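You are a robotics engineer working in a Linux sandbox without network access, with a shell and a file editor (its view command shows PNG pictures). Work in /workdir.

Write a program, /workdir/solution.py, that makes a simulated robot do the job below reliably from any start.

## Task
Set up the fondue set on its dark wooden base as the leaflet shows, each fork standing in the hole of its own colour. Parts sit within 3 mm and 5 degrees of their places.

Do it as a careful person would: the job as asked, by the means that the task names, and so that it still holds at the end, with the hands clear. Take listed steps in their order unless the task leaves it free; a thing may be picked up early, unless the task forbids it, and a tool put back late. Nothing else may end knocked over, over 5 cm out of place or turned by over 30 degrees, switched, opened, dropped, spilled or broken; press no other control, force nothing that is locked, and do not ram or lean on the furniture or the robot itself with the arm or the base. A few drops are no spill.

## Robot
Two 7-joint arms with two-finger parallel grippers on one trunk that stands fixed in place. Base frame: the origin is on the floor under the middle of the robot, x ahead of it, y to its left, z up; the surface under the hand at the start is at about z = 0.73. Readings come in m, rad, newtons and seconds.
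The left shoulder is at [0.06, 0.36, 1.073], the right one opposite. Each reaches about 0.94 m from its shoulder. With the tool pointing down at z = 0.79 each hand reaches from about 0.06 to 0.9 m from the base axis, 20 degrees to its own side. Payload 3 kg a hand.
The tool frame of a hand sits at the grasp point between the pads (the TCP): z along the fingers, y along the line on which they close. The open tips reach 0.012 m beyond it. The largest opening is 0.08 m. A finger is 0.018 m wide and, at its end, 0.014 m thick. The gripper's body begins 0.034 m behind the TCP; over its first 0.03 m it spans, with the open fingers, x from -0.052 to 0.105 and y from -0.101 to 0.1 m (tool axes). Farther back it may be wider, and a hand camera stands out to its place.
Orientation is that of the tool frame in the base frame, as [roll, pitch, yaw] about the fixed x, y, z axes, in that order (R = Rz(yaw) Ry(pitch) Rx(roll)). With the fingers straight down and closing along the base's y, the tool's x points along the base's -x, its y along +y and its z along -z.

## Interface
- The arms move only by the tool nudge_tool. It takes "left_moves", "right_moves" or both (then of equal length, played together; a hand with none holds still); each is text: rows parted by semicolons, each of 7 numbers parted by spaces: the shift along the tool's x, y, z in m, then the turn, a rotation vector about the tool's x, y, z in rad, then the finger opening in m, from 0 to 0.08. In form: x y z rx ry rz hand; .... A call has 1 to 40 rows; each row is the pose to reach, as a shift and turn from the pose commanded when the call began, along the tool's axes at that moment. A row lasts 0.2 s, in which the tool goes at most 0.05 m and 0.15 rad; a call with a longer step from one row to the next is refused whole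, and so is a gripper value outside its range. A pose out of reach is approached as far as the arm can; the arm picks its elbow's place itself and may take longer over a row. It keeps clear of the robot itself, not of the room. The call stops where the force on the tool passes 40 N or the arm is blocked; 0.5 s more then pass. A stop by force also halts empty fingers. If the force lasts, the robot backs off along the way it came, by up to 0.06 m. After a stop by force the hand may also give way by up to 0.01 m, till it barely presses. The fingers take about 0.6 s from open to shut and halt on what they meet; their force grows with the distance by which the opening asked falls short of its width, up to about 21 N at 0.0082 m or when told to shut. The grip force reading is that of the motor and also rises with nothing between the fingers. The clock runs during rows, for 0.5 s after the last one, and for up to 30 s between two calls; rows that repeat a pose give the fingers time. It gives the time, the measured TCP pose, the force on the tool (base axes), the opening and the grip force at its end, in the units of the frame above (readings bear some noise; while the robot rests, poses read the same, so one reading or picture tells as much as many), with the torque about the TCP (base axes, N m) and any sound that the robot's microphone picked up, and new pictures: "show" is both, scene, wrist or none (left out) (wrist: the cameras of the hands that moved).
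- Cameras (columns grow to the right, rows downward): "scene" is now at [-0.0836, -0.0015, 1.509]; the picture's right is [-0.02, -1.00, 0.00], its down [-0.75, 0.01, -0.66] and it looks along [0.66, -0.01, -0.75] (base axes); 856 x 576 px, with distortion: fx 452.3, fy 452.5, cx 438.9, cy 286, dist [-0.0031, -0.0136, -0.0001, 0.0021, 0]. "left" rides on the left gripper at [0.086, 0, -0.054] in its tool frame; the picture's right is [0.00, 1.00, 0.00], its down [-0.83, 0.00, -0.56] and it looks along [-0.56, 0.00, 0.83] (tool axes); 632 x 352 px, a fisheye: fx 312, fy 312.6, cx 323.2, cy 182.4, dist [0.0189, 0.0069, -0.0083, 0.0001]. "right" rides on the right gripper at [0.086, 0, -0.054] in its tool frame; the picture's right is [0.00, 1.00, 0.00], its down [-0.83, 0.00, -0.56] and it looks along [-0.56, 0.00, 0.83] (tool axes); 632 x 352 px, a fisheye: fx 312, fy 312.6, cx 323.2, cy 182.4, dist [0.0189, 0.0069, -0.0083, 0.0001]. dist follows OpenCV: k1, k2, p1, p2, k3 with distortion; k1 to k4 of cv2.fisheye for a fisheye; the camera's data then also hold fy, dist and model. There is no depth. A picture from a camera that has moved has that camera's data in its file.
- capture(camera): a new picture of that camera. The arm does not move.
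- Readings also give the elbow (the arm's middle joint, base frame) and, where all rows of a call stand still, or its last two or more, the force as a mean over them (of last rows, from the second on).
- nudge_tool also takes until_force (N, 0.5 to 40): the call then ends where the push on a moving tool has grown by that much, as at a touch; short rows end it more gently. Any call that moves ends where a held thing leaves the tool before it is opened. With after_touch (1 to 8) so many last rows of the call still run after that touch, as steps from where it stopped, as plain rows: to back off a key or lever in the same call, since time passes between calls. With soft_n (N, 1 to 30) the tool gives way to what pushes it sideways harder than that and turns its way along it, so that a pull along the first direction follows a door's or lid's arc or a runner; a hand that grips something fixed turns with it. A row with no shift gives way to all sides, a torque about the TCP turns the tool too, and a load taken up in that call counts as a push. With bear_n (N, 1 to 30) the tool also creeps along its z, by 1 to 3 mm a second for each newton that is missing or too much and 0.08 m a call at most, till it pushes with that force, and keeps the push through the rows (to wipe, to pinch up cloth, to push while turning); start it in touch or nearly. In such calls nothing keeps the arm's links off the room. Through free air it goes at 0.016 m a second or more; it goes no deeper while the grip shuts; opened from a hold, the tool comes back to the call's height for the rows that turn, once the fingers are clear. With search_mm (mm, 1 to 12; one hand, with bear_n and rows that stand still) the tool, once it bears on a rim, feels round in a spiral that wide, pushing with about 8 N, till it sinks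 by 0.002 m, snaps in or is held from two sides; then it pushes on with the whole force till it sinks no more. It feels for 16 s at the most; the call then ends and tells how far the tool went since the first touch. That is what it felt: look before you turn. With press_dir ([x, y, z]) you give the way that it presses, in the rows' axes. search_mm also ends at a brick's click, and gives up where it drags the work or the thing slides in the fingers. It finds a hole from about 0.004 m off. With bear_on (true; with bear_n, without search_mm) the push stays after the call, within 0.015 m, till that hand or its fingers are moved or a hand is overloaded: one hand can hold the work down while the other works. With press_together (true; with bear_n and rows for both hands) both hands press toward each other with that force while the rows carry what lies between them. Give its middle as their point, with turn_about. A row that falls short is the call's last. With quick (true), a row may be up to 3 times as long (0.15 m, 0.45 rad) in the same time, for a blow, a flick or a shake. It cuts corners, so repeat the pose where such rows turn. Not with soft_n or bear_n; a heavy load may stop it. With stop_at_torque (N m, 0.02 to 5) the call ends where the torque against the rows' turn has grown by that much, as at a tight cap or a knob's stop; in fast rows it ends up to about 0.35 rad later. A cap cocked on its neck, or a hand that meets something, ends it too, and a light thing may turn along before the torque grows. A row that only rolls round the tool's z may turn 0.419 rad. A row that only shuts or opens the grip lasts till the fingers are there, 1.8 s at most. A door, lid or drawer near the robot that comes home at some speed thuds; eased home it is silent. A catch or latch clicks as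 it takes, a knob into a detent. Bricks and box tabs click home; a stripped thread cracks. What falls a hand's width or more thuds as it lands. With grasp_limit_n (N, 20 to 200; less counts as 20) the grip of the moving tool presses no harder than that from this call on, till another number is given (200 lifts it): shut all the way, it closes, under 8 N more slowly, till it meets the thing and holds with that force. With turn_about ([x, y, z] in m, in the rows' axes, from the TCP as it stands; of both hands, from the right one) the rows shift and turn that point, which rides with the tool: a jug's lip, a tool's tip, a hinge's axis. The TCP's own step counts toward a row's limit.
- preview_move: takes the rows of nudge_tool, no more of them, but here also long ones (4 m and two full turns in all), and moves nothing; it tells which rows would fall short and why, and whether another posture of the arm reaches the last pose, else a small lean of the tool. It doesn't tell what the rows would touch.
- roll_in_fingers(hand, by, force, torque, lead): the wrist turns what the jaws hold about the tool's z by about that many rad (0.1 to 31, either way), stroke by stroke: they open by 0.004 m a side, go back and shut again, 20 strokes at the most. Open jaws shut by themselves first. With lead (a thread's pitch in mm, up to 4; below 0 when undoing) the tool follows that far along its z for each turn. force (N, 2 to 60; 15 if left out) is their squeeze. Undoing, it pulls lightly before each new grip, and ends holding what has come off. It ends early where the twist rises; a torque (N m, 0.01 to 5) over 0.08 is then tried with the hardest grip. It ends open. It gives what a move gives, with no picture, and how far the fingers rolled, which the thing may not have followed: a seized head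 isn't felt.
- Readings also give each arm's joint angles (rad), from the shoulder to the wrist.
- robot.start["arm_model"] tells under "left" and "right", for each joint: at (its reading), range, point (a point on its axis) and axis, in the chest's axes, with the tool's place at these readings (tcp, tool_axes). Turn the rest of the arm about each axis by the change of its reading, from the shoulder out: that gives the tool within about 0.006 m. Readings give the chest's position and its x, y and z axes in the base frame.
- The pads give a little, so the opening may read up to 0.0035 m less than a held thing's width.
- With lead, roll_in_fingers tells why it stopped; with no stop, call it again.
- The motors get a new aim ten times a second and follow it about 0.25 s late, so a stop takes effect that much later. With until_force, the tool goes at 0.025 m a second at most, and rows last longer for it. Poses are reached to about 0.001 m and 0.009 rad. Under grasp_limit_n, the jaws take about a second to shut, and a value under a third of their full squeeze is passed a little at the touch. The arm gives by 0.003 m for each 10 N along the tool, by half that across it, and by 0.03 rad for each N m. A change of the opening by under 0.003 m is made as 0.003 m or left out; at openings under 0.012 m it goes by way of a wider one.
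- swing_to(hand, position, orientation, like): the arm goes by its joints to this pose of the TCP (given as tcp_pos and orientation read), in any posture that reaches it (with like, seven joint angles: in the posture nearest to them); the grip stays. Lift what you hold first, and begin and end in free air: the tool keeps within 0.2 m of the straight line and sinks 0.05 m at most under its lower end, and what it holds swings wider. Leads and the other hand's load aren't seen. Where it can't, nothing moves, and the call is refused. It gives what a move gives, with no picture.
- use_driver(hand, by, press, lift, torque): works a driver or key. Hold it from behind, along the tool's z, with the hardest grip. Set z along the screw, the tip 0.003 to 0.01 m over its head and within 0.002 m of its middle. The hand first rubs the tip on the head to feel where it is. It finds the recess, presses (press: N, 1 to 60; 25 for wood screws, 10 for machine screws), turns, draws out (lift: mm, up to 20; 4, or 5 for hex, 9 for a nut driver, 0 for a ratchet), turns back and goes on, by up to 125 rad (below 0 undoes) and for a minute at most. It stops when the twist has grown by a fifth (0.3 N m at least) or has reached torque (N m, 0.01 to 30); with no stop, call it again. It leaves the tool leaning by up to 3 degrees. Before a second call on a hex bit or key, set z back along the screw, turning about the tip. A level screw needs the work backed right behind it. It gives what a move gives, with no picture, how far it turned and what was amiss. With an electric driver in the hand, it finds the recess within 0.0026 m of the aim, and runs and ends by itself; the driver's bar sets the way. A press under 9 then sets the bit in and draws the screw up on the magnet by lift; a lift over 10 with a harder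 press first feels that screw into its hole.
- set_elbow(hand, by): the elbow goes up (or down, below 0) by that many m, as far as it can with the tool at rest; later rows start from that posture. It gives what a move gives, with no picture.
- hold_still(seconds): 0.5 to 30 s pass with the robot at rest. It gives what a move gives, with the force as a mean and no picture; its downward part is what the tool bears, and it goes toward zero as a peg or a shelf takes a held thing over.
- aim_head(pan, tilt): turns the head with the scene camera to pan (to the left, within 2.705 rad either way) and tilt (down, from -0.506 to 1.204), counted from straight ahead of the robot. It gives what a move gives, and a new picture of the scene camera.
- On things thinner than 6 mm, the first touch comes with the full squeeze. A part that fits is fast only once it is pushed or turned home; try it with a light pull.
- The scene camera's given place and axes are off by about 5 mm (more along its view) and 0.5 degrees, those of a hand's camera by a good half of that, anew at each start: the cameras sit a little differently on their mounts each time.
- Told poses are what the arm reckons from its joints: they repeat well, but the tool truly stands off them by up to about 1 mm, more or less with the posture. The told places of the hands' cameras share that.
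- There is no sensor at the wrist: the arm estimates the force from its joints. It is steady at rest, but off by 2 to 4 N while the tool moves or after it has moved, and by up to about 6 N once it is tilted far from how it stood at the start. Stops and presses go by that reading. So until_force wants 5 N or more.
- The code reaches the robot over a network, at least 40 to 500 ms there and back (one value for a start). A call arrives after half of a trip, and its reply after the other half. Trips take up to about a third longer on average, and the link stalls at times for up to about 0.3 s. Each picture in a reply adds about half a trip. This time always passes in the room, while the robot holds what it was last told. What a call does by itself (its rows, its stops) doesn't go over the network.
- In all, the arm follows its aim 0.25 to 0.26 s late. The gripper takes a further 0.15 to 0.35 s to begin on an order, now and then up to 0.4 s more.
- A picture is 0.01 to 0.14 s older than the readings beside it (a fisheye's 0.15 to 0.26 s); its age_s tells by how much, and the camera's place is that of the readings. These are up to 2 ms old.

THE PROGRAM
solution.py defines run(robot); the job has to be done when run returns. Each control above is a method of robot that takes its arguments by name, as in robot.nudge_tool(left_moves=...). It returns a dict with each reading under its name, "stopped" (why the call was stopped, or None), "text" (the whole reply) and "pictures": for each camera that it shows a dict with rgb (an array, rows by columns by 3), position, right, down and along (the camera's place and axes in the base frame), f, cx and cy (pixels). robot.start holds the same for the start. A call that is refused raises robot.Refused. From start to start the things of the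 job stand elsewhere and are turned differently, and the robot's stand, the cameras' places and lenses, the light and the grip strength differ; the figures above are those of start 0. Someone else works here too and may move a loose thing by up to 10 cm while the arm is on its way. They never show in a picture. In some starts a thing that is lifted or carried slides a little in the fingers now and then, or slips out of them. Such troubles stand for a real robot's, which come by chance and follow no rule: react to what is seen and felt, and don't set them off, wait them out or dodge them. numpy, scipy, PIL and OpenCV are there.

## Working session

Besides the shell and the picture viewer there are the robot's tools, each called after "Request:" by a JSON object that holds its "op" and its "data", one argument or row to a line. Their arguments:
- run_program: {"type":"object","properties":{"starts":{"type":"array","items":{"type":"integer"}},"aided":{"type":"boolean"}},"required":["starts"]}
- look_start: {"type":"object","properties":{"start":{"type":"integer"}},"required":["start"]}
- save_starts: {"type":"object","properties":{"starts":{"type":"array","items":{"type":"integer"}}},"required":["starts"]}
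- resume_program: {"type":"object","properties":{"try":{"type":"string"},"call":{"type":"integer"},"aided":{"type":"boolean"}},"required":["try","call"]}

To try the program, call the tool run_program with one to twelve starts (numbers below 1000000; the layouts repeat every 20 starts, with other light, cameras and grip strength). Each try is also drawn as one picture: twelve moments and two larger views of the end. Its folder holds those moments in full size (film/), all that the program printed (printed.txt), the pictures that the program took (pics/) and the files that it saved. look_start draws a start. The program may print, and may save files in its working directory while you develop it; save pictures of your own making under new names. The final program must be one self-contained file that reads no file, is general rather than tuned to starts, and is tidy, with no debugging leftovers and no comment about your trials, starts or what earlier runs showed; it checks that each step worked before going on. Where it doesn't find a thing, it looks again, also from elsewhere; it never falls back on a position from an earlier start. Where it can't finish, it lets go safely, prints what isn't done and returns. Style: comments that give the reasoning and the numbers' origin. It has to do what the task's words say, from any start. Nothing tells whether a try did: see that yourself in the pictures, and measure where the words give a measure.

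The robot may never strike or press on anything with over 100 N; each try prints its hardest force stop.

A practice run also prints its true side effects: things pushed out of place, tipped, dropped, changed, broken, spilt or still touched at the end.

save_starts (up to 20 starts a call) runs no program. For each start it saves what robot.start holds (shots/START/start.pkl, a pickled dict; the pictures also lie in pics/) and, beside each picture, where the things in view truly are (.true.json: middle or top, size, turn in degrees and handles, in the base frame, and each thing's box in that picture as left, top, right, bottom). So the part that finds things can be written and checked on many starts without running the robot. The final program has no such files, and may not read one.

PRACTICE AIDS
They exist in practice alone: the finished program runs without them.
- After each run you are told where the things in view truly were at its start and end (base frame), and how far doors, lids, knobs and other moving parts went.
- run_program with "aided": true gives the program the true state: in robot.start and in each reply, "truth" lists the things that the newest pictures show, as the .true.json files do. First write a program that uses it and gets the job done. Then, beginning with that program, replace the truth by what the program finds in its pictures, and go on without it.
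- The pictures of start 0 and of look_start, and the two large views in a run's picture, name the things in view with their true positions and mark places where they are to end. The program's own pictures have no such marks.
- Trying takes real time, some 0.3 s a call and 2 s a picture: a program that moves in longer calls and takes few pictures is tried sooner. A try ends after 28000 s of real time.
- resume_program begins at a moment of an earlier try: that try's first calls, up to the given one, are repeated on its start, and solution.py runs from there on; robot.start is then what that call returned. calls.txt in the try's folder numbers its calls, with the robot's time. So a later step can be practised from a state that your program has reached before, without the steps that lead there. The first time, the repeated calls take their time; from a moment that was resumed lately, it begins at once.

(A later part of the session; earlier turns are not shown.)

```bash
cd /workdir; cat src/50_moves.py
```

```text
# ---------------------------------------------------------------------------------------------
# Choosing grips, viewpoints and routes
# ---------------------------------------------------------------------------------------------

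TURNS = np.radians(np.arange(0, 360, 7.5))
STAND_OFF = 0.07                # from here, over its grip, the camera sees the whole of a part
MOST_LEAN = np.radians(65)      # beyond this, what is said of the posture no longer holds
SIDE_LIFT = 0.05                # takes a lying rod over the racks and the base's blocks
SKEWS = np.radians([0, 20, -20, 40, -40, 60, -60])
MEETING_PLACE = np.array([0.52, 0.0, 1.06])     # in easy reach of both arms, and over everything


def stack(poses):
    return np.array([pose.p for pose in poses]), np.array([pose.R for pose in poses])


class Grips:
    """All grips on a part at one pose, by style and by turn about its axis: whether they are
    possible for an arm (score over 0), and how good they are (merit). With `at_hand`, only those
    count that are right under the hand as it stands. A side grip may be set at a `skew` to the
    rod, which the pads then swing round as they shut."""

    def __init__(self, arm, heights, part, pose, askew=False, side_grips=None, at_hand=False, skew=0.0):
        self.arm, self.part, self.pose, self.sideways = arm, part, pose, bool(side_grips)
        # The top of a rod that is in no socket may be 4 mm further from where it is seen.
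        self.opening = part.opening + 0.008 * (askew and part.fallen and not self.sideways)
        if self.sideways:
            self.opening = (2 * part.barrel[0] + PAD_WIDTH * abs(np.sin(skew))) / np.cos(skew) + 0.008
        turns, grips = [Pose(R=rot(turn * Z)) for turn in TURNS], side_grips or part.grips()
        skewed = [Pose(grip.p * Z, rot(skew * X)) @ grip.shifted(-grip.p * Z) for grip in grips]
        self.local = [[turn @ grip for turn in turns] for grip in skewed]
        p, R = (np.array(a) for a in zip(*map(stack, self.local)))
        self.allowed = part.can_grip(p, R, askew) | self.sideways
        p, R = self.tools = pose(p), pose.R @ R
        posture = Posture(arm, p + STAND_OFF * Z, R)
        lean = np.arccos(np.clip(-R[..., 2, 2], -1, 1))
        turn = self.turn_from(arm.pose)
        # The hand comes straight down till its tips are 4 mm beyond the top, then along the axis.
        self.along = 0 if self.sideways else part.height - part.grip_height + 0.016
        aside = (p + self.along * pose.axis - arm.pose.p)[..., :2]
        way = np.minimum(np.linalg.norm(aside, axis=-1), 0.1)
        self.score = np.minimum(posture.ease, (MOST_LEAN - lean) / 0.15)
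        if at_hand:
            self.score[(way > 0.02) | (turn > 0.2)] = -1
        # What is low keeps a rod from swinging only till it is lifted, but that is a last resort.
        jams = False
        if skew:
            spine = np.linspace(0, part.height, 40)[:, None] * Z
            gap = heights.gap(np.array([carried(grip.inv()(spine), *tools)
                                        for grip, *tools in zip(grips, p, R)]))
            self.score[gap < -SIDE_LIFT] = -1
            jams = gap < -0.002
        # A side grip feels for the surface under it, so it needs less room there.
        ok = self.score > 0
        self.score[ok] = np.minimum(self.score[ok], arm.score(
            heights, p[ok] + 0.002 * self.sideways * Z, R[ok], self.opening, np.mean(part.widths)))
        # Best are an upright part and hand, little moving, and fingers clear of clutter.
        tips = carried(fingers(self.opening).points(0.007), p, R)
        amid_clutter = np.mean(tips[..., 2] < heights.clutter.within(0.005)[heights.cells(tips)], -1)
        self.merit = (0.15 * self.score - 0.35 * pose.tilt - 0.25 * lean - 0.03 * np.abs(posture.roll)
                      - 0.02 * turn - 0.3 * way - np.sqrt(amid_clutter) - 0.4 * abs(skew) - jams)
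        for failed in part.failed_grips:
            alike = (np.linalg.norm(p - failed.p, axis=-1) < 0.02) & (self.turn_from(failed) < 0.4)
            self.merit -= 0.4 * alike

    def turn_from(self, pose):
        return np.arccos(np.clip((np.sum(self.tools[1] * pose.R, (-1, -2)) - 1) / 2, -1, 1))

    def level(self):
        """Leaves the grips whose fingers, on their way down, pass on either side of a rod."""
        self.score[np.abs(self.tools[1][..., 2, 1]) > 0.27 * np.sin(self.pose.tilt)] = -1
        return self

    def avoid(self, points):
        """Marks down the grips that bring the hand near these points of the other hand. The two
        fingers' tips do come to 11 mm of each other."""
        tree, ok = KDTree(points), self.score > 0
        for skin, ample in ((fingers(self.opening).points(0.007), 0.01), (HAND_SKIN, 0.025)):
            gaps = tree.query(carried(skin, *self.tools)[ok], distance_upper_bound=ample)[0].min(-1)
            self.score[ok] = np.minimum(self.score[ok], 2 * gaps / ample - 1)
        return self


class Transfer:
    """The best way for one arm to take a part from one pose to another with a single grip."""

    def __init__(self, source, target):
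        part = self.part = source.part
        self.arm, self.opening, self.sideways = source.arm, source.opening, source.sideways
        self.to_hand_over = False
        turn = TURNS[None, :] - TURNS[:, None]
        fits = np.abs(wrap(turn, part.period)) < 1e-3 if part.period and not self.sideways else True
        score = np.minimum(source.score[:, :, None], target.score[:, None, :])
        score = np.where(source.allowed[:, :, None] & fits, score, -1)
        merit = np.where(score > 0, score + source.merit[:, :, None] + target.merit[:, None, :], -9)
        best = style, i, j = np.unravel_index(np.argmax(merit), merit.shape)
        self.score, self.merit = score[best], merit[best]
        self.tool = source.pose @ source.local[style][i]
        self.source = self.tool @ target.local[style][i].inv()
        self.target = spun(target.pose, turn[i, j])
        clear = self.tool.shifted(source.along * self.source.axis)
        self.way_in = [clear.shifted((STAND_OFF - source.along) * Z), clear, self.tool]


def best_transfer(pairs):
    return max(itertools.starmap(Transfer, pairs), key=lambda transfer: transfer.merit)


def plan_transfer(sources, arms, heights, target, stages):
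    """A transfer by one of these sets of grips straight to the target or, where no grip suits
    both ends well, to that one of the `stages` from which the best second one leads there."""
    def grips(pose):
        return {arm: Grips(arm, heights, sources[0].part, pose) for arm in arms}

    def best(sources, targets):
        return best_transfer((source, targets[source.arm]) for source in sources)

    targets = grips(target)
    plan = best(sources, targets)
    # A second handling has its own risk, so it must gain a third of the ample room.
    worth = plan.score + 0.33
    for stage in stages:
        if worth > 0.6:
            break
        first = best(sources, grips(stage))
        if first.score > worth:
            second = best(grips(first.target).values(), targets)
            if second.score > worth:
                plan, worth = first, min(first.score, second.score)
    return plan


def plan_sideways(heights, rod, poses, targets, to_hand_over, at_hand, skews=(0.0,)):
    """A transfer that takes a rod from the side, as it is at one of these poses, to one of the
    targets, which are listed for each arm."""
    grips = partial(Grips, heights=heights, part=rod, side_grips=rod.side_grips(to_hand_over))
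    plan = best_transfer(pair for arm in targets for pair in itertools.product(
        [grips(arm, pose=pose, at_hand=at_hand, skew=skew).level() for pose in poses for skew in skews],
        [grips(arm, pose=pose) for pose in targets[arm]]))
    plan.to_hand_over = to_hand_over
    return plan


def plan_handing(arms, heights, rod, pose, at_hand=False):
    """A transfer that holds a lying rod out to the other hand, so tilted that neither has to lean
    far. Its turn about its axis doesn't matter to a side grip, so two readings will do."""
    turns = {arm: [rot(-arm.mirror * tilt * X) for tilt in np.radians([45, 60, 75])] for arm in arms}
    meetings = {arm: [Pose(MEETING_PLACE - R @ rod.middle, R) for R in turns[arm]] for arm in arms}
    return plan_sideways(heights, rod, rod.readings(pose)[:2], meetings, True, at_hand)


def presses(along):
    """Turns of the tool in which a level edge at the end of the shut fingers lies across a rod, so
    that it doesn't roll it aside; with the point that touches, and whether that is on a pad."""
    found = []
    for yaw, aside, side in itertools.product(TURNS, (0, 0.004, -0.004), (1, -1)):
        edges = [(Y, (-side * PAD_WIDTH / 2, aside, TIP_LENGTH), (1, 15, 30, 45)),
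                 (X, (aside, side * TIP_THICKNESS, TIP_LENGTH), (12, 24))]
        found += [(tool_turn(yaw) @ rot(side * lean * edge), touch, edge is Y)
                  for edge, touch, leans in edges for lean in np.radians(leans)
                  if abs(tool_turn(yaw) @ edge @ along) < 0.9]
    return map(np.array, zip(*found))


def plan_drag(arms, heights, rod, pose):
    """Where a lying rod leaves no room for a grip, shut fingers may still get onto its barrel and
    draw it lengthwise to where there is room. Gives the arm, its tool pose at the touch and the
    shift, or None."""
    radius, bottom, top = rod.barrel
    along, surface = unit(pose.axis * (1, 1, 0)), pose(rod.surface)
    # What only grazes its sides will guide it, so just the strip along its middle must be free.
    keel = surface[np.abs((surface - pose.p) @ np.cross(Z, along)) < 0.002]
    R, touches, on_pad = presses(along)
    spots = pose(np.arange(bottom + 0.008, top - 0.005, 0.012)[:, None, None] * Z) + radius * Z
    p = spots - np.einsum("nij,nj->ni", R, touches)
    R = np.broadcast_to(R, (*p.shape, 3))
    grips = partial(Grips, heights=heights, part=rod, side_grips=rod.side_grips(False))
    best, drag = 0.0, None
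    # It may be drawn a little off its line, which rolls it, if that gains twice the room.
    for slant, arm, end in itertools.product((0, 0.4, -0.4), arms, (1, -1)):
        way = end * rot(slant * Z) @ along
        # Beside the pads the fingers slide, so those are best that have far to go on the barrel.
        ahead = (top - bottom) / 2 + (pose(rod.barrel_middle) - spots) @ way
        hold, room = np.maximum(on_pad, 8 * ahead - 0.15) + ahead, np.ones(p.shape[:2])
        for length in np.arange(0, 0.2, 0.01):
            shift = length * way
            # Pressed where it overhangs the ground, the rod would tip up.
            room[heights.gap(spots + shift, 0.005) > 2 * radius + 0.004] = 0
            # The hand needs room to sink by 4 mm, should the fingers run off the rod.
            ok = room > 0
            room[ok] = np.minimum.reduce([room[ok], arm.score(heights, p[ok] + shift, R[ok], 0.0),
                                          arm.score(heights, p[ok] + shift - 0.004 * Z, R[ok])])
            merits = np.sqrt(np.maximum(room, 0)) * hold * (1 - length) / (1 + bool(slant))
            if merits.max() <= best or heights.gap(keel + shift) < heights.gap(keel) - 0.004:
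                break
            gain = max(grips(taker, pose=pose.shifted(shift)).level().score.max() for taker in arms)
            if length and gain * merits.max() > best:
                i = np.unravel_index(np.argmax(merits), merits.shape)
                best, drag = gain * merits[i], (arm, Pose(p[i], R[i]), shift)
    return drag


def plan_viewpoint(arms, heights, target, distance, slant, facing):
    """The arm and tool pose whose camera has a free view of a point from this distance, or from
    a little further if need be, and as nearly as may be at this slant from the vertical and
    along `facing`, either way."""
    R = np.array([tool_turn(yaw, np.radians(lean)) for yaw in TURNS[::2] for lean in range(-30, 31, 15)])
    along = R @ CAMERA_MOUNT.axis
    options = []
    for arm, further in itertools.product(arms, (0, 0.05, 0.1)):
        p = target - (distance + further) * along - R @ CAMERA_MOUNT.p
        sight = target - np.linspace(0.06, distance, 40)[:, None] * along[:, None]
        scores = [arm.score(layer, p, R, FULL_OPENING) for layer in (heights, heights.clutter)]
        score = np.minimum.reduce([*scores, heights.gap(sight, 0.01) / 0.01])
        merit = (score - 0.05 * np.abs(Posture(arm, p, R).roll) - 5 * further
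                 - 0.3 * np.linalg.norm(p - arm.pose.p, axis=1)
                 - 0.4 * np.abs(np.arccos(-along[:, 2]) - slant)
                 + 0.7 * np.minimum(np.abs(along @ facing), 0.6))
        options += [(merit[i], arm, Pose(p[i], R[i])) for i in np.flatnonzero(score > 0.3)]
    if not options:
        raise Trouble("no hand camera can get a view there")
    return max(options, key=lambda option: option[0])[1:]


def turning(arm, start, goal):
    """The tool's orientation as a function of the share of the way, and the whole angle. The
    lean and the turn about the vertical are blended apart, and the turn goes the way round
    that keeps the last joint within its range."""
    leans, yaws, rolls = [], [], []
    for pose in (start, goal):
        lean, away = swing(-Z, pose.axis), pose.p - arm.shoulder
        leans.append(rotvec(lean))
        yaws.append(Pose(R=lean.T @ pose.R @ DOWN).yaw)
        rolls.append(np.arctan2(away[1], away[0]) - arm.mirror * Posture(arm, pose.p, pose.R).roll)
    lean, turn = leans[1] - leans[0], rolls[1] - rolls[0]
    turn += wrap(yaws[1] - yaws[0] - turn)
    return (lambda t: rot(leans[0] + t * lean) @ rot((yaws[0] + t * turn) * Z) @ DOWN,
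            abs(turn) + np.linalg.norm(lean))


def cheapest_way(places, tolls):
    """The rows and columns of the cheapest way over a grid of places, from the middle of its first
    row to the middle of its last. A step costs its length times the toll where it is taken."""
    index = np.arange(tolls.size).reshape(tolls.shape)
    steps = [(index[:-1], index[1:]), (index[:, :-1], index[:, 1:]),
             (index[:-1, :-1], index[1:, 1:]), (index[:-1, 1:], index[1:, :-1])]
    a, b = (np.concatenate([ends.ravel() for ends in side]) for side in zip(*steps))
    lengths = np.linalg.norm(places.reshape(-1, 3)[a] - places.reshape(-1, 3)[b], axis=1) + 1e-6
    graph = csr_matrix((lengths * (tolls.flat[a] + tolls.flat[b]), (a, b)), (tolls.size,) * 2)
    way, last = ([row[len(row) // 2]] for row in (index[0], index[-1]))
    _, (onward,) = dijkstra(graph, False, last, return_predecessors=True)
    while way[-1:] != last:
        way.append(onward[way[-1]])
    return np.transpose(np.unravel_index(way, tolls.shape))


def plan_route(arm, heights, goal, load=None, least_ease=-0.3):
    """Rows that take the tool up, across and down to `goal`, no higher than the things on the
    way demand, and round them where that is shorter. `load` is a held part's skin, in the tool
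    frame; it is kept over open ground, where it would do least harm if it fell."""
    start, span = arm.pose, goal.p - arm.pose.p
    orientation, angle = turning(arm, start, goal)
    skin = np.concatenate([HAND_SKIN, fingers(arm.width).points(0.01)] + [load] * (load is not None))

    def clear_poses(shares, offsets):
        """Poses at these shares of the straight way and offsets from it, raised as needed."""
        p = start.p + shares[..., None] * span + offsets[..., None] * unit(np.cross(Z, span))
        R = np.reshape([orientation(share) for share in shares.flat], (*shares.shape, 3, 3))
        R = np.broadcast_to(R, (*p.shape, 3))
        body, wrist = carried(skin, p, R), Posture(arm, p, R).skin()
        p[..., 2] += np.max([np.maximum(below - layer.gap(points, sideways), 0)
                             for layer, points, (sideways, below) in (
                                 (heights, body, AMPLE_UNDER_WAY), (heights, wrist, AMPLE_WRIST),
                                 (heights.clutter, body, AMPLE_UNDER_WAY))], 0)
        return p, R

    shares = np.linspace(0, 1, int(max(np.linalg.norm(span) / 0.02, angle / 0.15)) + 2)
    offsets = grid((0.24, 0.02)).ravel()
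    p, R = clear_poses(shares[:, None], offsets)
    # A climb counts twice, as does a step with the load off the board. One at the end of the
    # arm's reach, or with the load beside something as high as the pot, counts five times.
    ease = Posture(arm, p, R).ease
    tolls = 1 + 4 * (1 - ease) ** 2 + 100 * (ease < -0.2)
    if load is not None:
        under = heights.cells(p + R @ load.mean(0))
        tolls += heights.heights[under] < heights.level + BOARD_THICKNESS / 2
        tolls += sum(8 * (layer.within(margin)[under] - heights.level)
                     for layer in (heights, heights.clutter) for margin in (0.03, 0.05, 0.08))
    rows, columns = cheapest_way(p * (1, 1, 2), tolls).T
    # The grid's steps are cut in three and their corners rounded off.
    thirds = np.arange(-2, 3 * len(rows)) / 3
    p, R = clear_poses(*(uniform_filter1d(np.interp(thirds, np.arange(len(rows)), values), 5)
                         for values in (shares[rows], offsets[columns])))
    # Each point is as high as its neighbours need, and the way rises and falls just once.
    z = maximum_filter1d(p[:, 2], 5)
    p[:, 2] = np.minimum(np.maximum.accumulate(z), np.maximum.accumulate(z[::-1])[::-1])
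    if Posture(arm, p, R).ease.min() < least_ease:
        raise Trouble(f"the {arm.side} arm has no way there within its reach")
    # Rows of 25 mm are an easy pace, at which corners are cut by a few mm only.
    return straight([start, *map(Pose, p, R), goal], 0.025)
```

```bash
cd /workdir; sed -n 1,340p src/60_job.py
```

```text
# ---------------------------------------------------------------------------------------------
# The job
# ---------------------------------------------------------------------------------------------

PARK = np.array([0.42, 0.62, 1.12])     # beside the head camera's picture, and over everything
PARK_JOINTS = [-0.6, -0.4, 0.0, 2.3, 0.0, 1.0, 0.0]     # facing there, with no roll in the arm
HEAD_AIMS = ((0.0, 0.85), (0.45, 0.85), (-0.45, 0.85), (0.0, 0.6), (0.0, 1.1))      # pan, tilt
# Spots on and round the board, a little closer together than a hand camera sees from 0.3 m.
LOOKOUTS = grid((0.5, 0.25), (0.25, 0.25), (0, 1)).reshape(-1, 3) + (0, 0.1, 0)
ATTEMPTS = 8
LEAST_SCORE = 0.15              # a grip with less of the ample room is worth moving forks for
# How a part may hang off its last known pose, about the TCP, with y along the line on which the
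# pads close and z along the part: gripped as it was seen, gripped after a mishap, or after
# sliding down and swinging.
IN_FINGERS = (0.0025, 0.001, 0.0, 0.025, 0.05, 0.03)
ASKEW = (0.005, 0.001, 0.0, 0.025, 0.08, 0.03)
SLID = (0.002, 0.001, 0.003, 0.025, 0.08, 0.03)
SLIDE_ROOM = 0.03               # about the pads' length: the most that a part can slide and stay


class Job:
    def __init__(self, robot):
        self.robot = robot
        self.arms = [Arm(robot, side) for side in ("left", "right")]
        self.table = None
        self.head_error, self.head_cast = Pose(), np.ones(3)
        self.base_seen_by = None
        self.steps = []

    # Getting about

    def park(self, arm):
        side = -arm.mirror
        goal = Pose(PARK * (1, side, 1), tool_turn(0.6 * side))
        if np.linalg.norm(arm.pose.p - goal.p) > 0.03:
            # Until the table has been seen, all is taken as full up to the parking height.
            heights = self.table.heights() if self.table else HeightMap(PARK[2] - 0.03)
            # The arm's limits are reckoned with a margin, which this way out may use up.
            arm.run(plan_route(arm, heights, goal, least_ease=-np.inf))
            arm.straighten(PARK_JOINTS)

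    def other(self, arm):
        return self.arms[arm is self.arms[0]]

    def travel(self, arm, goal, part=None):
        """Takes a hand, with the part that it holds, to `goal` and gives its view there."""
        self.park(self.other(arm))
        if arm.twisted and not part:
            self.park(arm)
        arm.raise_elbow()
        # The part is given room to slide down on the way.
        load = part and part.in_hand(part.skin) - (SLIDE_ROOM - AMPLE_UNDER_WAY[1]) * arm.pose.R[2]
        return arm.follow(plan_route(arm, self.table.heights(), goal, load))

    # Looking

    def head_view(self, aim=None):
        for arm in self.arms:
            self.park(arm)
        if aim:
            self.robot.aim_head(pan=aim[0], tilt=aim[1])
            self.robot.hold_still(seconds=0.5)
        view = View(self.robot.capture(camera="scene")["pictures"]["scene"], self.head_cast)
        view.pose = view.pose @ self.head_error
        return view

    def hand_view(self, place, distance, arms=None, slant=0.6, facing=0 * Z):
        """A hand camera's view of a place in the base's frame; an upright hand's slant is 0.6."""
        heights, place = self.table.heights(), self.table.base(place)
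        return self.travel(*plan_viewpoint(arms or self.arms, heights, place, distance, slant, facing))

    def survey(self):
        """Finds the base and all parts, turning the head if the base doesn't show."""
        for arm in self.arms:
            arm.calibrate()
            self.park(arm)
            arm.calibrate()
        for aim in (None, *HEAD_AIMS):
            view = self.head_view(aim)
            fit = find_base(view)
            if fit.support > 0.52 and self.take_stock(view, fit.pose):
                return
        raise Trouble("the base was not found")

    def take_stock(self, view, base):
        """Notes what the head camera shows; tells whether a close look confirms the base."""
        self.head_cast = self.head_cast * view.balance(base(BARE_BOARD), BOARD_COLOUR)
        table = self.table = Table(base, find_leaflet(view, base))
        # The racks are fixed to the board. Each rod is looked at before it is taken.
        table.parts = [Leg(Pose(slot)) for slot in LEG_SLOTS] + [Fork(Pose(slot)) for slot in FORK_SLOTS]
        for kind in (Crown, Ring, Collar, Pot, Cup):
            table.parts.append(kind())
            table.find(view, table.parts[-1])
        table.note_clutter(view)
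        close = self.hand_view(BLOCK_TOP * Z, 0.25).behind(table.screens(FIXTURES))
        fit = search([close], base_marks, Guess(base, BASE_FROM_AFAR))
        if fit.support > 0.5:
            self.head_error = view.pose.inv() @ fit.pose @ base.inv() @ view.pose
            table.base = fit.pose
        return fit.support > 0.5

    def check_board(self):
        """The board lies loose, so a push of some 15 N drags it, with all that is on it."""
        table, view = self.table, self.head_view()
        fit, bar = find_base(view), rate(view, base_outline, table.base).support + 0.15
        moved = np.linalg.norm(fit.pose(FORK_HOLES) - table.base(FORK_HOLES), axis=1).max()
        if moved > 0.006 and fit.support > max(bar, 0.4):
            table.leaflet, table.base = fit.pose.inv() @ table.base @ table.leaflet, fit.pose
            table.note_clutter(view)
            self.refit_base(self.hand_view(BLOCK_TOP * Z, 0.3), BASE_FROM_AFAR)

    def refit_base(self, view, sigma=BASE_FROM_NEAR, marks=base_marks):
        """Sets the base where this view shows it. What is then measured against it in the same
        view is free of the errors of that arm and camera."""
        table = self.table
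        guess = Guess(upright(table.base.p, table.base.yaw), sigma)
        fit = search([view.behind(table.screens(FIXTURES))], marks, guess)
        if fit.support > 0.5 and fit.in_view > 0.08:
            table.base, self.base_seen_by = fit.pose, view.arm

    def inspect(self, view, part, anywhere=True):
        """Measures a part in a close view, where it should be or else anywhere; tells whether
        it is there."""
        table = self.table
        if part.seat and part.is_near(part.seat):
            self.refit_base(view)
        fit = table.measure(view, part, part.pose)
        # A round part that was dropped can match fairly at a wrong tilt, so all others are tried.
        sure = table.note(part, fit) and (fit.support > 0.7 or not (part.circles and part.dropped_at))
        return table.find(view, part) if anywhere and not sure else not part.lost

    def confirm(self, part):
        """Takes a close look at a part seen from afar, where one thing can pass for another. One
        picture tells a thin thing's distance poorly, so a lying rod is seen from two sides."""
        def look(arms, other_sight):
            across = unit(np.cross((base @ part.pose).axis, other_sight)) * part.lies
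            return self.hand_view(part.pose(spot), 0.25, arms, facing=across)

        base, spot = self.table.base, part.barrel_middle if part.lies else part.middle
        part.lost = True                        # so the hand keeps well above it
        # The nearer arm has the more room to get round it.
        nearer = min(self.arms, key=lambda arm: np.linalg.norm(base(part.pose(spot)) - arm.shoulder))
        for _ in range(3):
            first = look([nearer] if part.lies else self.arms, Z)
            if not (self.inspect(first, part) and part.lies):
                break
            second = look([first.arm], base(part.pose(spot)) - first.pose.p)
            if self.table.locate(part, first, second):
                break
        return not part.lost

    def seek(self, part):
        """Looks for a lost part where it was last, from the head, and then all round there,
        straight down so as to see into the gaps between things."""
        last = part.pose(part.middle) if part.pose else np.mean(BOARD, 0)
        spots = sorted(LOOKOUTS, key=lambda spot: np.linalg.norm(spot - last))
        looks = [partial(self.hand_view, last, 0.3), self.head_view]
        looks += [partial(self.hand_view, spot, 0.3, slant=0) for spot in (last, *spots)]
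        decoys = []
        for look in looks:
            with suppress(Trouble):
                if self.table.find(look(), part, decoys):
                    decoys.append(self.table.base(part.pose(part.middle)))
                    if self.confirm(part):
                        return
        part.tries += ATTEMPTS // 2
        raise Trouble(f"the {part.name} was not found")

    def review(self, parts):
        """Measures again parts that were in their seats, in as few views as will show them. One
        that is covered even in its own view is taken to be still there."""
        def is_seen(part):
            sight = rate(view.behind(table.screens(part)), part.outline, table.base @ part.pose)
            return sight.in_view > 0.3 and self.inspect(view, part, anywhere=False)

        table = self.table
        while parts:
            view = self.hand_view(parts[0].pose(parts[0].middle), 0.3)
            parts = [part for part in parts if not is_seen(part) and part is not parts[0]]

    def assign_forks(self):
        """Gives each fork the hole whose paint is nearest to its handle's hue."""
        table, forks = self.table, self.table.of(Fork)
        view = self.hand_view(FORK_SLOTS.mean(0) + 0.06 * Z, 0.3)
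        for fork in forks:
            for distance in (None, 0.2, 0.25):
                if distance:
                    view = self.hand_view(fork.pose(0.06 * Z), distance)
                fit = table.measure(view, fork, fork.pose)
                if table.note(fork, fit):
                    fork.tint = tint_of(fork.colour_in(view.behind(table.screens(fork)), fit.pose))
                    break
        view = self.hand_view(BLOCK_TOP * Z, 0.25)
        self.refit_base(view)
        paints = []
        for hole in FORK_HOLES:
            ring = ring_points(0.0095, BLOCK_TOP, 24, hole)
            colours = view.behind(table.screens()).colours(table.base(ring))
            if len(colours) < 8:
                colours = self.hand_view(hole, 0.2).colours(table.base(ring))
            paints.append(tint_of(np.median(colours, 0)))
        hues = unit([np.zeros(3) if fork.lost else fork.tint for fork in forks])
        for fork, hole in zip(forks, linear_sum_assignment(hues @ unit(paints).T, maximize=True)[1]):
            fork.seat = Pose(FORK_HOLES[hole] - fork.sink * Z)
            if fork.lost:                       # it will be sought by the colour that is left over
                fork.tint = paints[hole]

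    # Handling

    def plan_onward(self, sources, heights):
        """The transfer of a part toward its seat by one of these sets of grips. A rod may be stood
        in another socket on the way, for another grip to take it on; best in a rack or near its seat."""
        table, part = self.table, sources[0].part
        stages = sorted(table.vacant(part),
                        key=lambda pose: abs(pose.p[0] - part.seat.p[0]) - at_racks(pose))
        return plan_transfer(sources, self.arms, heights, table.base @ part.aim,
                             [table.base @ pose for pose in stages])

    def plan(self, part, without=(), over=None):
        """How to take a part from where it is: as if the parts `without` were not there, or with
        the arm that is `over` it."""
        heights, pose = self.table.heights(part, *without), self.table.base @ part.pose
        arms, at_hand = [over] if over else self.arms, bool(over)
        plans = [self.plan_onward([Grips(arm, heights, part, reading, part.askew, at_hand=at_hand)
                                   for arm in arms for reading in part.readings(pose)], heights)]
        if part.lies:
            plans.append(plan_handing(arms, heights, part, pose, at_hand))
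            # Where it lies too awkwardly to be handed over, it is first laid in the open.
            if max(plan.score for plan in plans) < LEAST_SCORE:
                places = [place for arm in self.arms for place in self.table.open_places(arm, part)
                          if plan_handing(self.arms, heights, part, place).score > 2 * LEAST_SCORE]
                if places:
                    plans.append(plan_sideways(heights, part, [pose], dict.fromkeys(arms, places),
                                               False, at_hand, SKEWS))
        return max(plans, key=lambda plan: plan.merit)

    def stand(self, part, place):
        """Takes a part to a place other than its seat, where thrice the tolerance will do."""
        seat, tries = part.seat, part.tries
        part.seat, part.tries, part.allowed = place, 0, 3.0
        try:
            self.assemble([part])
            part.tries = tries
        finally:
            part.seat, part.allowed = seat, AIMED_MISFIT

    def make_room(self, part):
        """Where the tall forks keep the hand from a loose part, stands the nearest ones elsewhere
        for a while. Tells whether it did."""
        table = self.table
        if isinstance(part, Rod) and not part.fallen:
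            return False
        forks = sorted((fork for fork in table.of(Fork) if not fork.fallen and not fork.lost),
                       key=lambda fork: np.linalg.norm(fork.pose.p - part.pose.p))[:3]
        count = next((n for n in range(1, len(forks) + 1) if self.plan(part, forks[:n]).score > 0.3), 0)
        for fork in forks[:count]:
            # Not in its own hole, as that step comes later; and far from the part, yet near by.
            sockets = [pose for pose in table.vacant(fork) if np.linalg.norm(pose.p - part.pose.p) > 0.2
                       and all(np.linalg.norm(pose.p - own.seat.p) > 0.01 for own in (fork, part))]
            if not sockets:
                return False
            part.displaced.append((fork, Pose(fork.socket_at(fork.pose).p)))
            self.stand(fork, max(sockets, key=lambda pose: np.linalg.norm(pose.p - part.pose.p)
                                 - 0.9 * np.linalg.norm(pose.p - fork.pose.p)))
        return count > 0

    def draw_out(self, rod):
        """Draws a lying rod toward where it can be gripped; tells whether it did. The rod slides
        under the fingers about as easily as on the wood, so it may follow only half of the way."""
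        base = self.table.base
        drag = rod.lies and rod.drags < 4 and plan_drag(
            self.arms, self.table.heights(rod), rod, base @ rod.pose)
        if not drag:
            return False
        arm, tool, shift = drag
        rod.drags, rod.located = rod.drags + 1, False
        arm.set_opening(0.0)
        self.travel(arm, tool.shifted(STAND_OFF * Z))
        try:
            touched = arm.glide(tool.shifted(-0.006 * Z), 0.003, until_force=6)
            if touched and arm.pose.p[2] < tool.p[2] + 0.005:
                arm.glide(arm.pose.shifted(-0.003 * Z))         # which the arm's give makes 8 N
                arm.glide(arm.pose.shifted(shift), 0.005, until_force=15)
                rod.pose = rod.pose.shifted(0.5 * (arm.pose.p - tool.p) * (1, 1, 0) @ base.R)
        finally:
            arm.glide(arm.pose.shifted(STAND_OFF * Z), 0.01)
        self.check_board()
        return True

    def take_apart(self, part):
        """Where the set itself, or what fell on it, keeps the hand from a part, takes the last parts
        back to where they were laid out till there is room, and then that one. Tells whether it did."""
        moved = [other for other in reversed(self.steps)
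                 if other is not part and not other.is_near(other.home)]
        poses, seat, part.seat, count = [other.pose for other in moved], part.seat, part.home, 0
        if not part.is_near(part.home) and self.plan(part, moved).score > LEAST_SCORE:
            for n, other in enumerate(moved, 1):
                if count or not self.table.is_free(other, other.home):
                    break
                other.pose = other.home
                count = n * (self.plan(part).score > LEAST_SCORE)
        part.seat = seat
        for other, pose in zip(moved, poses):
            other.pose = pose
        for other in moved[:count] + [part][:count]:
            self.stand(other, other.home)
        return count > 0

    @contextmanager
    def trying(self, plan):
        """Where a grip fails, the part is sought anew and other grips on it are preferred."""
        try:
            yield
        except Trouble:
            plan.part.failed_grips.append(plan.tool)
            plan.part.lost = True
            raise

    def approach(self, part):
        """Brings a hand over a part, where the close view confirms the planned grip."""
        missed_at = None
        for _ in range(6):
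            if part.lies and not part.located and not part.lost:
                self.confirm(part)
            if part.lost:
                self.seek(part)
            plan = self.plan(part)
            if plan.score < LEAST_SCORE and self.make_room(part):
                continue
            if plan.score <= 0:
                if self.draw_out(part):
                    continue
                part.lost = not self.take_apart(part)
                raise Trouble(f"no grip on the {part.name} had room and reach")
            arm = plan.arm
            if isinstance(part, Collar) and arm is not self.base_seen_by:
                # In the hand it will hide the base, so this arm measures that beforehand.
                self.refit_base(self.hand_view(0.1 * Z, 0.3, [arm]))
```

```bash
cd /workdir; sed -n 341,700p src/60_job.py
```

```text
            arm.set_opening(plan.opening)
            with self.trying(plan):
                view = self.travel(arm, plan.way_in[0])
            # Found again just where this view had missed it, it has not moved: the view is at fault.
            if missed_at and np.linalg.norm(missed_at(part.middle) - part.pose(part.middle)) < 0.003:
                return plan
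            expected = part.pose
            seen = self.inspect(view, part, anywhere=not part.fallen)
            missed_at = None if seen else part.pose
            if seen and not part.is_near(expected):
                self.confirm(part)
            elif seen and (part.located or not part.lies):
                # Each look shifts things a little, so a grip at hand need not be the very best.
                nearby = self.plan(part, over=arm)
                if nearby.score > 0.8 * min(plan.score, 0.4):
                    return nearby
        raise Trouble(f"the {part.name} is not where it seemed to be")

    def grasp(self, plan):
        """Goes into the planned grip and shuts the fingers. A side grip has little of the pads
        on the rod, so it feels for the surface under it."""
        arm, part, (*way, tool) = plan.arm, plan.part, plan.way_in
        rows = straight([arm.pose, *way, tool.shifted(0.003 * plan.sideways * Z)], 0.004)
        if plan.sideways:
            rows += straight([rows[-1], tool.shifted(-0.004 * Z)], 0.0015)
        arm.set_opening(plan.opening)
        touched = arm.run(rows, until_force=8)
        if touched and np.linalg.norm(arm.pose.p - tool.p) > 0.006 * plan.sideways:
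            raise Trouble(f"the fingers met something on the way to the {part.name}")
        if plan.sideways:
            # The tips must not scrape. Short of a touch, the arm may have given by 2 mm.
            arm.glide(arm.pose.shifted((0.001 if touched else 0.002) * Z))
        arm.set_opening(0.0)
        # A skewed rod that is jammed swings square once it is lifted.
        jammed = plan.sideways and part.widths[1] < arm.width < plan.opening - 0.004
        if not (arm.holds(part) or jammed):
            raise Trouble(f"the fingers closed on {arm.width * 1000:.1f} mm, not on the {part.name}")
        # Wherever the hand has come to stand, the pads bring the part to their middle.
        aside = arm.pose.R[:, 1] * (arm.pose.R[:, 1] @ (arm.pose.p - tool.p))
        part.pose = part.dropped_at = None
        part.gripped = part.in_hand = arm.pose.inv() @ plan.source.shifted(aside)

    def lift(self, plan):
        """Lifts a part clear and makes sure that it hangs well."""
        arm, part = plan.arm, plan.part
        start, rise, guard = arm.pose, part.sink + SLIDE_ROOM, {}
        if plan.sideways:
            start, rise = start.shifted(self.table.way_out(arm, part)), max(rise, SIDE_LIFT)
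            guard["until_force"] = 20           # in case the fingers have caught a rack instead
        goal = start.shifted(rise * Z)
        if arm.run(straight([arm.pose, start, goal], 0.008) + [goal] * 2, show=True, **guard):
            arm.set_opening(plan.opening)
            raise Trouble(f"the {part.name} is held back")
        self.see_held(arm, arm.view(), part)
        if np.linalg.norm(part.in_hand.inv().p - part.gripped.inv().p) > 0.008:
            raise Trouble(f"the {part.name} has slid too far in the fingers to be carried")

    def hand_over(self, plan):
        """Holds a rod up for the other hand, which takes it by its top. Gives the transfer by
        which that hand goes on."""
        table, rod, giver, taker = self.table, plan.part, plan.arm, self.other(plan.arm)
        self.see_held(giver, self.travel(giver, plan.target @ rod.in_hand.inv(), rod), rod)
        pose, hand = giver.pose @ rod.in_hand, [(giver.pose, HAND), (giver.pose, fingers(giver.width))]
        surface = np.concatenate([place(solid.points(FINE)) for place, solid in hand])
        for looks in range(4):
            heights = table.heights()
            plan = self.plan_onward([Grips(taker, heights, rod, reading, askew=True).avoid(surface)
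                                     for reading in rod.readings(pose)], heights)
            if plan.score <= 0:
                raise Trouble(f"the other hand has no grip on the {rod.name}")
            # From straight above, the camera would see it end on.
            plan.way_in = [plan.tool.shifted(STAND_OFF * pose.axis), plan.tool]
            if looks > 1 and taker.is_near(plan.way_in[0]):
                break
            taker.set_opening(plan.opening)
            heights.add(np.concatenate([surface, pose(rod.surface)]))
            view = taker.follow(plan_route(taker, heights, plan.way_in[0]))
            fit = fit_rod(view.behind(hand), rod, pose, HELD_UP)
            pose = fit.pose if fit.support > 0.45 else pose
        try:
            self.grasp(plan)
            giver.set_opening(rod.opening)
        finally:
            # One of the two hands has it now; the other opens and draws back along its fingers.
            empty = taker if giver.holds(rod) else giver
            empty.set_opening(rod.opening)
            empty.glide(empty.pose.shifted(-STAND_OFF * empty.pose.axis), 0.01)
        plan.source = plan.target               # there is no way back from here
        return plan

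    def see_held(self, arm, view, part, doubt=0.0):
        """Notes where a held part truly hangs. The last pose stands unless another fits better by
        `doubt`; if the picture doesn't tell, every move toward a seat stops at a touch anyway."""
        if not arm.holds(part):
            raise Trouble(f"the {part.name} slipped out")
        # Each search starts from the grip itself, so that the errors of the looks don't add up.
        pose = arm.pose @ part.gripped
        across = unit(np.cross(arm.pose.R[:, 1], pose.axis))
        frame = Pose(arm.pose.p, np.column_stack([across, np.cross(pose.axis, across), pose.axis]))
        # It can slide till its top is at the finger tips. That is believed only where it fits
        # clearly better, as the camera looks along that way.
        can_tell = part.top_shows and part.gripped.axis[2] < -0.5
        most = (part.height - part.gripped.inv().p[2] + 0.008) * can_tell
        guesses = [(Guess(spun(pose, turn), ASKEW if part.askew else IN_FINGERS, frame), 0.0)
                   for turn in part.spins]
        guesses += [(Guess(pose.shifted(-slide * Z), SLID, frame), 0.08)
                    for slide in np.arange(0, most, 0.007)]
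        last = rate(view, part.outline, arm.pose @ part.in_hand)
        bar = last.merit + doubt
        for guess, handicap in guesses:
            fit = search([view], part.outline, guess)
            # A pose in which it hides most of its own edges fits too easily.
            if fit.merit - handicap > bar and fit.count > last.count / 2 and part.shows(view, fit):
                part.in_hand, bar = arm.pose.inv() @ fit.pose, fit.merit - handicap

    def line_up(self, arm, part, target):
        """Lowers a held part to 4 mm over its place, steering by pictures that show both. Gives
        the tool pose that takes out the last bit of error."""
        for step in range(5):
            view = arm.view()
            # Close over a hole, its rim can pass for the part's lower end, which has an eighth of
            # a fork's outline; a slide or a swing puts twice as much of it out of place.
            close = self.gap(arm, part, target) < part.sink + SLIDE_ROOM / 2
            self.see_held(arm, view, part, doubt=0.15 * close)
            pose = arm.pose @ part.in_hand
            marks = all_marks if at_racks(target) else base_marks
            self.refit_base(view.behind([(pose, part)]), marks=marks)
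            wanted = (self.table.base @ target).shifted((part.sink + (0.004 if step else 0.009)) * Z)
            if not part.period:
                wanted.R = swing(pose.axis, wanted.axis) @ pose.R
            # The wrist sticks and then jumps by 0.01 rad, so turns under that only add noise.
            square = np.linalg.norm(rotvec(wanted.R.T @ pose.R)) < (0.01 if step < 2 else 0.02)
            if square:
                wanted.R = pose.R
            miss = (wanted.p - pose.p) * (1, 1, 0)
            if np.linalg.norm(miss) < 0.0015:
                wanted.p -= 0.3 * miss          # small shifts come out a third too long
            goal = wanted @ part.in_hand.inv()
            if step == 4 or step > 1 and square and np.linalg.norm(miss) < 0.0006:
                return goal
            # Always arriving from above keeps the joints' play on the same side.
            rows = straight([arm.pose, goal.shifted(0.003 * Z), goal], 0.003)
            if arm.run(rows + [goal] * 2, show=True, until_force=8):
                self.back_off(arm, part, target)
        return arm.pose

    def gap(self, arm, part, target):
        """How far a held part is over a pose in the base's frame."""
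        return (arm.pose @ part.in_hand).p[2] - self.table.base(target.p)[2]

    def back_off(self, arm, part, target):
        """After a touch on the rim, which tells how much lower the part hangs than it seemed to."""
        level = self.table.base(target.p)[2] + part.sink
        part.gripped, part.in_hand = (pose.shifted((level - arm.pose(pose.p)[2]) * arm.pose.R[2])
                                      for pose in (part.gripped, part.in_hand))
        arm.glide(arm.pose.shifted(SLIDE_ROOM * Z), 0.006, show=True)

    def lower(self, arm, part, target, hover, offset):
        """Lowers a held part from this far beside `hover` till it bears; tells whether it went in.
        Once its end is 8 mm in, the hand comes over the hole, which sets a swung rod upright."""
        way = [arm.pose] + [hover.shifted(share * offset - depth * Z) for share, depth in (
            (1, 0.0015), (1, 0.012), (0, 0.016), (0, part.sink + 0.012))]
        if not arm.run(straight(way, 0.0015), until_force=6):
            arm.glide(hover.shifted(0.01 * Z), 0.005)
            raise Trouble(f"nothing is there to bear the {part.name}")
        # From 3 mm down it is past the chamfer and only rubs, which a firmer push overcomes.
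        if part.sink / 2 < self.gap(arm, part, target) < part.sink - 0.003:
            arm.glide(arm.pose.shifted(-(part.sink + 0.004) * Z), 0.0015, until_force=14)
        return self.gap(arm, part, target) < part.sink / 2

    def insert(self, arm, part, target):
        """Carries a part to a pose in the base's frame and sets it in there."""
        over = (self.table.base @ target).shifted((part.sink + SLIDE_ROOM) * Z)
        self.travel(arm, over @ part.in_hand.inv(), part)
        # What the camera can't tell well is a swing away from it, of up to 2 degrees. So a part that
        # stays on the rim is tried along the line of sight, in steps that the chamfers will bridge,
        # and then to either side. Offsets are complex: along that line, and across it.
        steps = np.arange(0.0018, 0.003 + 0.035 * part.grip_height, 0.002)
        sideways = 0.0018 * np.exp(1j * np.radians([60, 240, 120, 300]))
        probes = [0, *np.outer(steps, (1, -1)).flat, *sideways]
        for tries in (1, len(probes)):
            hover = self.line_up(arm, part, target)
            sight = unit(hover.R @ (part.in_hand.p - CAMERA_MOUNT.p) * (1, 1, 0))
            for probe in probes[:tries]:
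                offset = probe.real * sight + probe.imag * np.cross(Z, sight)
                if probe:
                    raised = Pose((*arm.pose.p[:2], hover.p[2]), arm.pose.R)
                    arm.run(straight([arm.pose, raised, hover.shifted(offset)], 0.003))
                if self.lower(arm, part, target, hover, offset):
                    arm.glide(arm.pose.shifted(0.001 * Z))      # eases the push before letting go
                    # One that is held askew is set right by the next grip.
                    part.pose = spun(target, part.feel_turn(arm.width))
                    return
            self.back_off(arm, part, target)
        raise Trouble(f"the {part.name} does not go in")

    def put(self, plan, pose):
        """Takes a held part to a pose in the base's frame; a rod held from the side stays over it."""
        arm, part = plan.arm, plan.part
        if plan.sideways:
            self.travel(arm, self.table.base @ pose.shifted(0.02 * Z) @ part.in_hand.inv(), part)
        else:
            self.insert(arm, part, part.socket_at(pose) or pose)

    def let_go(self, arm, part, places):
        """Opens, draws back and looks where the part is: at that one of these places that it was
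        over, or else under the hand. What still hangs in the fingers is first lowered till it
        bears."""
        base = self.table.base
        try:
            if arm.holds(part) and part.pose is None:
                arm.glide(arm.pose.shifted((base.p[2] - arm.pose.p[2]) * Z), 0.003, until_force=6)
        finally:
            if part.pose is None:
                pose, part.askew = base.inv() @ arm.pose @ part.in_hand, True
                under = [place for place in places if np.linalg.norm((place.p - pose.p)[:2]) < 0.02]
                part.pose = under[0] if under else upright(pose.p * (1, 1, 0), pose.yaw)
                part.dropped_at = part.pose
            part.lost = True
            arm.set_opening(arm.opening or max(part.opening, arm.width + 0.004))
            arm.glide(arm.pose.shifted(STAND_OFF * Z), 0.01, show=True)
        self.inspect(arm.view(), part)

    def carry(self, part):
        """One try at taking a part to its seat; a part that won't go there is put back."""
        plan = self.approach(part)
        if part.misfit < part.allowed:
            return
        base = self.table.base
        places = [base.inv() @ plan.source]
        try:
            with self.trying(plan):
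                self.grasp(plan)
            self.lift(plan)
            if plan.to_hand_over:
                plan = self.hand_over(plan)
                self.lift(plan)
            places.append(base.inv() @ plan.target)
            self.put(plan, places[-1])
        except Trouble:
            if part.pose is None and plan.arm.holds(part):
                self.put(plan, base.inv() @ plan.source)
            raise
        finally:
            self.let_go(plan.arm, part, places)
        if plan.sideways:
            self.check_board()

    # The leaflet's steps

    def lay_out_steps(self):
        """Gives each part its seat, and lists them in the leaflet's order."""
        table = self.table
        (cup,), (crown,), (ring,), (pot,), (collar,) = map(table.of, (Cup, Crown, Ring, Pot, Collar))
        legs = table.of(Leg)
        for part, z in ((cup, 0.0097), (crown, 0.0395), (ring, 0.0894), (pot, 0.0930), (collar, 0.1645)):
            part.seat = Pose(z * Z)
        for leg, hole in zip(legs, LEG_HOLES[::-1]):
            leg.seat = Pose(hole - leg.sink * Z)
        crown.rests_on, ring.rests_on, pot.rests_on, collar.rests_on = [cup], legs, [ring], [pot]
        self.assign_forks()
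        # Block by block; in each the far hole first, as a nearer fork would hide it from the hand.
        forks = sorted(table.of(Fork),
                       key=lambda fork: (fork.seat.p[0], -table.base(fork.seat.p * Y)[0]))
        self.steps = [cup, crown, *legs, ring, pot, collar, *forks]
        for part in self.steps:
            part.home = part.home or part.pose

    def take_care(self, part):
        """A mishap may have moved the board, what the part rests on, or one of its kind. A part
        that has come down at its seat hides what is under it, but shows that it is there."""
        self.check_board()
        if not part.rests_on:
            self.review([twin for twin in self.table.of(type(part))
                         if twin is not part and twin.misfit < twin.allowed])
            return
        if part.lost:
            self.seek(part)
        if not part.is_near(part.seat):
            self.review(part.rests_on)

    def assemble(self, steps):
        """Works on the first of these parts that is not in its seat until there is none."""
        while True:
            part = next((part for part in steps if part.misfit > part.allowed), None)
            if part is None:
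                return
            if part.tries >= ATTEMPTS:
                raise Trouble(f"the {part.name} did not get to its place")
            part.tries += 1
            try:
                self.carry(part)
            except Trouble as trouble:
                print(f"{part.name}: {trouble}")
                with suppress(Trouble):
                    self.take_care(part)
            # A third of the tolerance is kept in hand, until a part has passed or had three tries.
            if part.misfit < part.allowed or part.tries >= 3:
                part.allowed = max(part.allowed, 1.0)
            while part.displaced and part.misfit < part.allowed:
                self.stand(*part.displaced.pop())

    def work(self):
        self.survey()
        loose = [part for part in self.table.parts if not isinstance(part, Rod)]
        for part in loose:
            if not part.lost:
                self.confirm(part)
        for part in loose:
            if part.lost:
                self.seek(part)
        self.lay_out_steps()
        self.assemble(self.steps)
        # A last look at what stands in the open, and at putting right what has moved since.
        self.review(self.table.of((Collar, Fork)))
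        self.assemble(self.steps)


def run(robot):
    job = Job(robot)
    try:
        job.work()
    except Trouble as trouble:
        left = [part.name for part in job.steps if part.misfit > 1] or ["all parts"]
        print(f"Not done: {trouble}. Not in place: {', '.join(left)}.")
    for arm in job.arms:
        try:
            job.park(arm)
        except Trouble as trouble:
            print(f"The {arm.side} arm did not get clear: {trouble}")
```

```bash
cd /workdir; sed -n 150,200p dev/harness.py | cut -c1-260; for r in runs/036_* runs/038_* runs/041_* runs/043_*; do echo "$r $(grep -c GRASP $r/log.txt) $(cat $r/printed.txt | head -c 150 | tr '\n' ' ' | sed 's/misfits.*//')"; done
```

```text
    _asm=Job.assemble
    def _a(s,steps):
        if steps is not s.steps: return _asm(s,steps)
        left=list(steps)
        while True:
            try: return _asm(s,left)
            except Trouble as t: print('GAVE UP',t); left.remove(next(p for p in left if p.misfit>p.allowed))
    Job.assemble=_a
elif OPTS.get('only'):
    def _w(s):
        s.survey(); s.lay_out_steps(); s.assemble(s.steps)
    Job.work=_w
def _trace(name):
    f=getattr(Job,name)
    def g(s,*a,**k):
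        print('%s %s'%(name.upper(),' '.join(x.name for x in a if isinstance(x,Part))),flush=True); r=f(s,*a,**k)
        if name in('carry',):
            p=[x for x in a if isinstance(x,Part)][0]
            if p.pose is not None and p.seat is not None: o=p.seat.inv()@p.pose; print('   => %s off %s tilt %.1f yaw %.1f misfit %s'%(p.name,_mm(o(p.middle)-p.middle),np.degrees(o.tilt),np.degrees(o.yaw),round(p.misfit,2)))
        return r
    setattr(Job,name,g)
for _n in('survey','seek','assign_forks','hand_over','insert','carry','review','stand','take_apart','draw_out','confirm','check_board'):
    if hasattr(Job,_n): _trace(_n)
_init=Job.__init__
def _i(s,r):
    global _J; _J=s; _init(s,r)
Job.__init__=_i
_cal=Arm.calibrate
def _c(s): _cal(s); print('   calib',s.side,np.round(s.cast,2),'%.2f'%s.mount_support,_mm(s.mount_error.p),np.round(rotvec(s.mount_error.R),4))
Arm.calibrate=_c
_T=[]
def _ti(s,*a): Exception.__init__(s,*a); _T.append('#%d %s'%(_P.n,'SLIP' if 'left the tool' in str(a[0])[:90] else str(a[0])[:48]))
Trouble.__init__=_ti
_run=run
def run(robot):
    global _P,_FF
    import sys; out=sys.stdout; sys.stdout=open('log.txt','w')
    _P=_Proxy(robot); _FF=open('fits.pkl','wb'); t=time.time(); tb=''
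    try: _run(_P)
    except Exception: tb=traceback.format_exc(); print(tb)
    print('END calls %d real %.0f s cpu %.0f s'%(_P.n,time.time()-t,time.process_time()))
    sys.stdout.close(); sys.stdout=out
    print(tb[-700:],'TROUBLES',', '.join(_T),'misfits',' '.join('%s%.1f'%(p.name[:2],p.misfit) for p in _J.steps),[l for l in open('log.txt') if l.startswith('Not done')])
runs/036_start400 14  TROUBLES  
runs/036_start401 15  TROUBLES #66 SLIP 
runs/036_start402 16  TROUBLES  
runs/036_start403 14  TROUBLES  
runs/036_start405 14  TROUBLES  
runs/036_start406 14  TROUBLES  
runs/036_start407 14  TROUBLES  
runs/036_start409 14  TROUBLES #90 no grip on the pot had room and reach 
runs/036_start411 32  TROUBLES #119 the fork has slid too far in the fingers to be c, #158 SLIP, #262 SLIP, #277 no grip on the fork had room and reach, #298 SLIP, #364 SL
runs/036_start412 15  TROUBLES #22 the right arm has no way there within its reach, #22 the right arm has no way there within its reach 
runs/036_start415 16  TROUBLES #59 the leg slipped out, #211 SLIP, #224 the left arm has no way there within its reach, #224 the left arm has no way there within its reach
runs/036_start419 18  TROUBLES  
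runs/038_start404 18  TROUBLES  
runs/038_start408 16  TROUBLES  
runs/038_start410 14  TROUBLES  
runs/038_start413 15  TROUBLES #93 stopped in row 1 (right hand): the force on the  
runs/038_start414 16  TROUBLES  
runs/038_start416 6  TROUBLES #73 the leg has slid too far in the fingers to be ca, #91 SLIP, #99 no grip on the leg had room and reach, #108 no grip on the leg had room 
runs/038_start417 15  TROUBLES  
runs/038_start418 14  TROUBLES  
runs/038_start424 18  TROUBLES  
runs/038_start432 14  TROUBLES  
runs/038_start435 19  TROUBLES #24 the fingers met something on the way to the cup, #105 SLIP, #175 SLIP, #216 the fork has slid too far in the fingers to be c 
runs/038_start439 9  TROUBLES #114 SLIP, #131 no grip on the leg had room and reach, #139 no grip on the leg had room and reach, #145 no grip on the leg had room and reac
runs/041_start500 16  TROUBLES #103 the fingers met something on the way to the pot 
runs/041_start501 16  TROUBLES #165 SLIP 
runs/041_start502 17  TROUBLES #34 SLIP, #127 SLIP 
runs/041_start503 14  TROUBLES  
runs/041_start505 15  TROUBLES #19 the fingers closed on 0.0 mm, not on the cup 
runs/041_start506 19  TROUBLES #45 the leg has slid too far in the fingers to be ca, #162 SLIP 
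runs/041_start507 16  TROUBLES #165 SLIP 
runs/041_start509 14  TROUBLES  
runs/041_start511 19  TROUBLES #98 SLIP, #163 SLIP, #287 the fork did not get to its place 
runs/041_start512 14  TROUBLES  
runs/041_start515 15  TROUBLES  
runs/041_start516 17  TROUBLES #191 the fork has slid too far in the fingers to be c 
runs/043_start504 18  TROUBLES  
runs/043_start508 16  TROUBLES  
runs/043_start510 15  TROUBLES  
runs/043_start511 14  TROUBLES  
runs/043_start513 14  TROUBLES  
runs/043_start514 15  TROUBLES  
runs/043_start517 15  TROUBLES  
runs/043_start518 14  TROUBLES  
runs/043_start519 18  TROUBLES  
runs/043_start600 14  TROUBLES  
runs/043_start601 14  TROUBLES  
runs/043_start602 15  TROUBLES  
```

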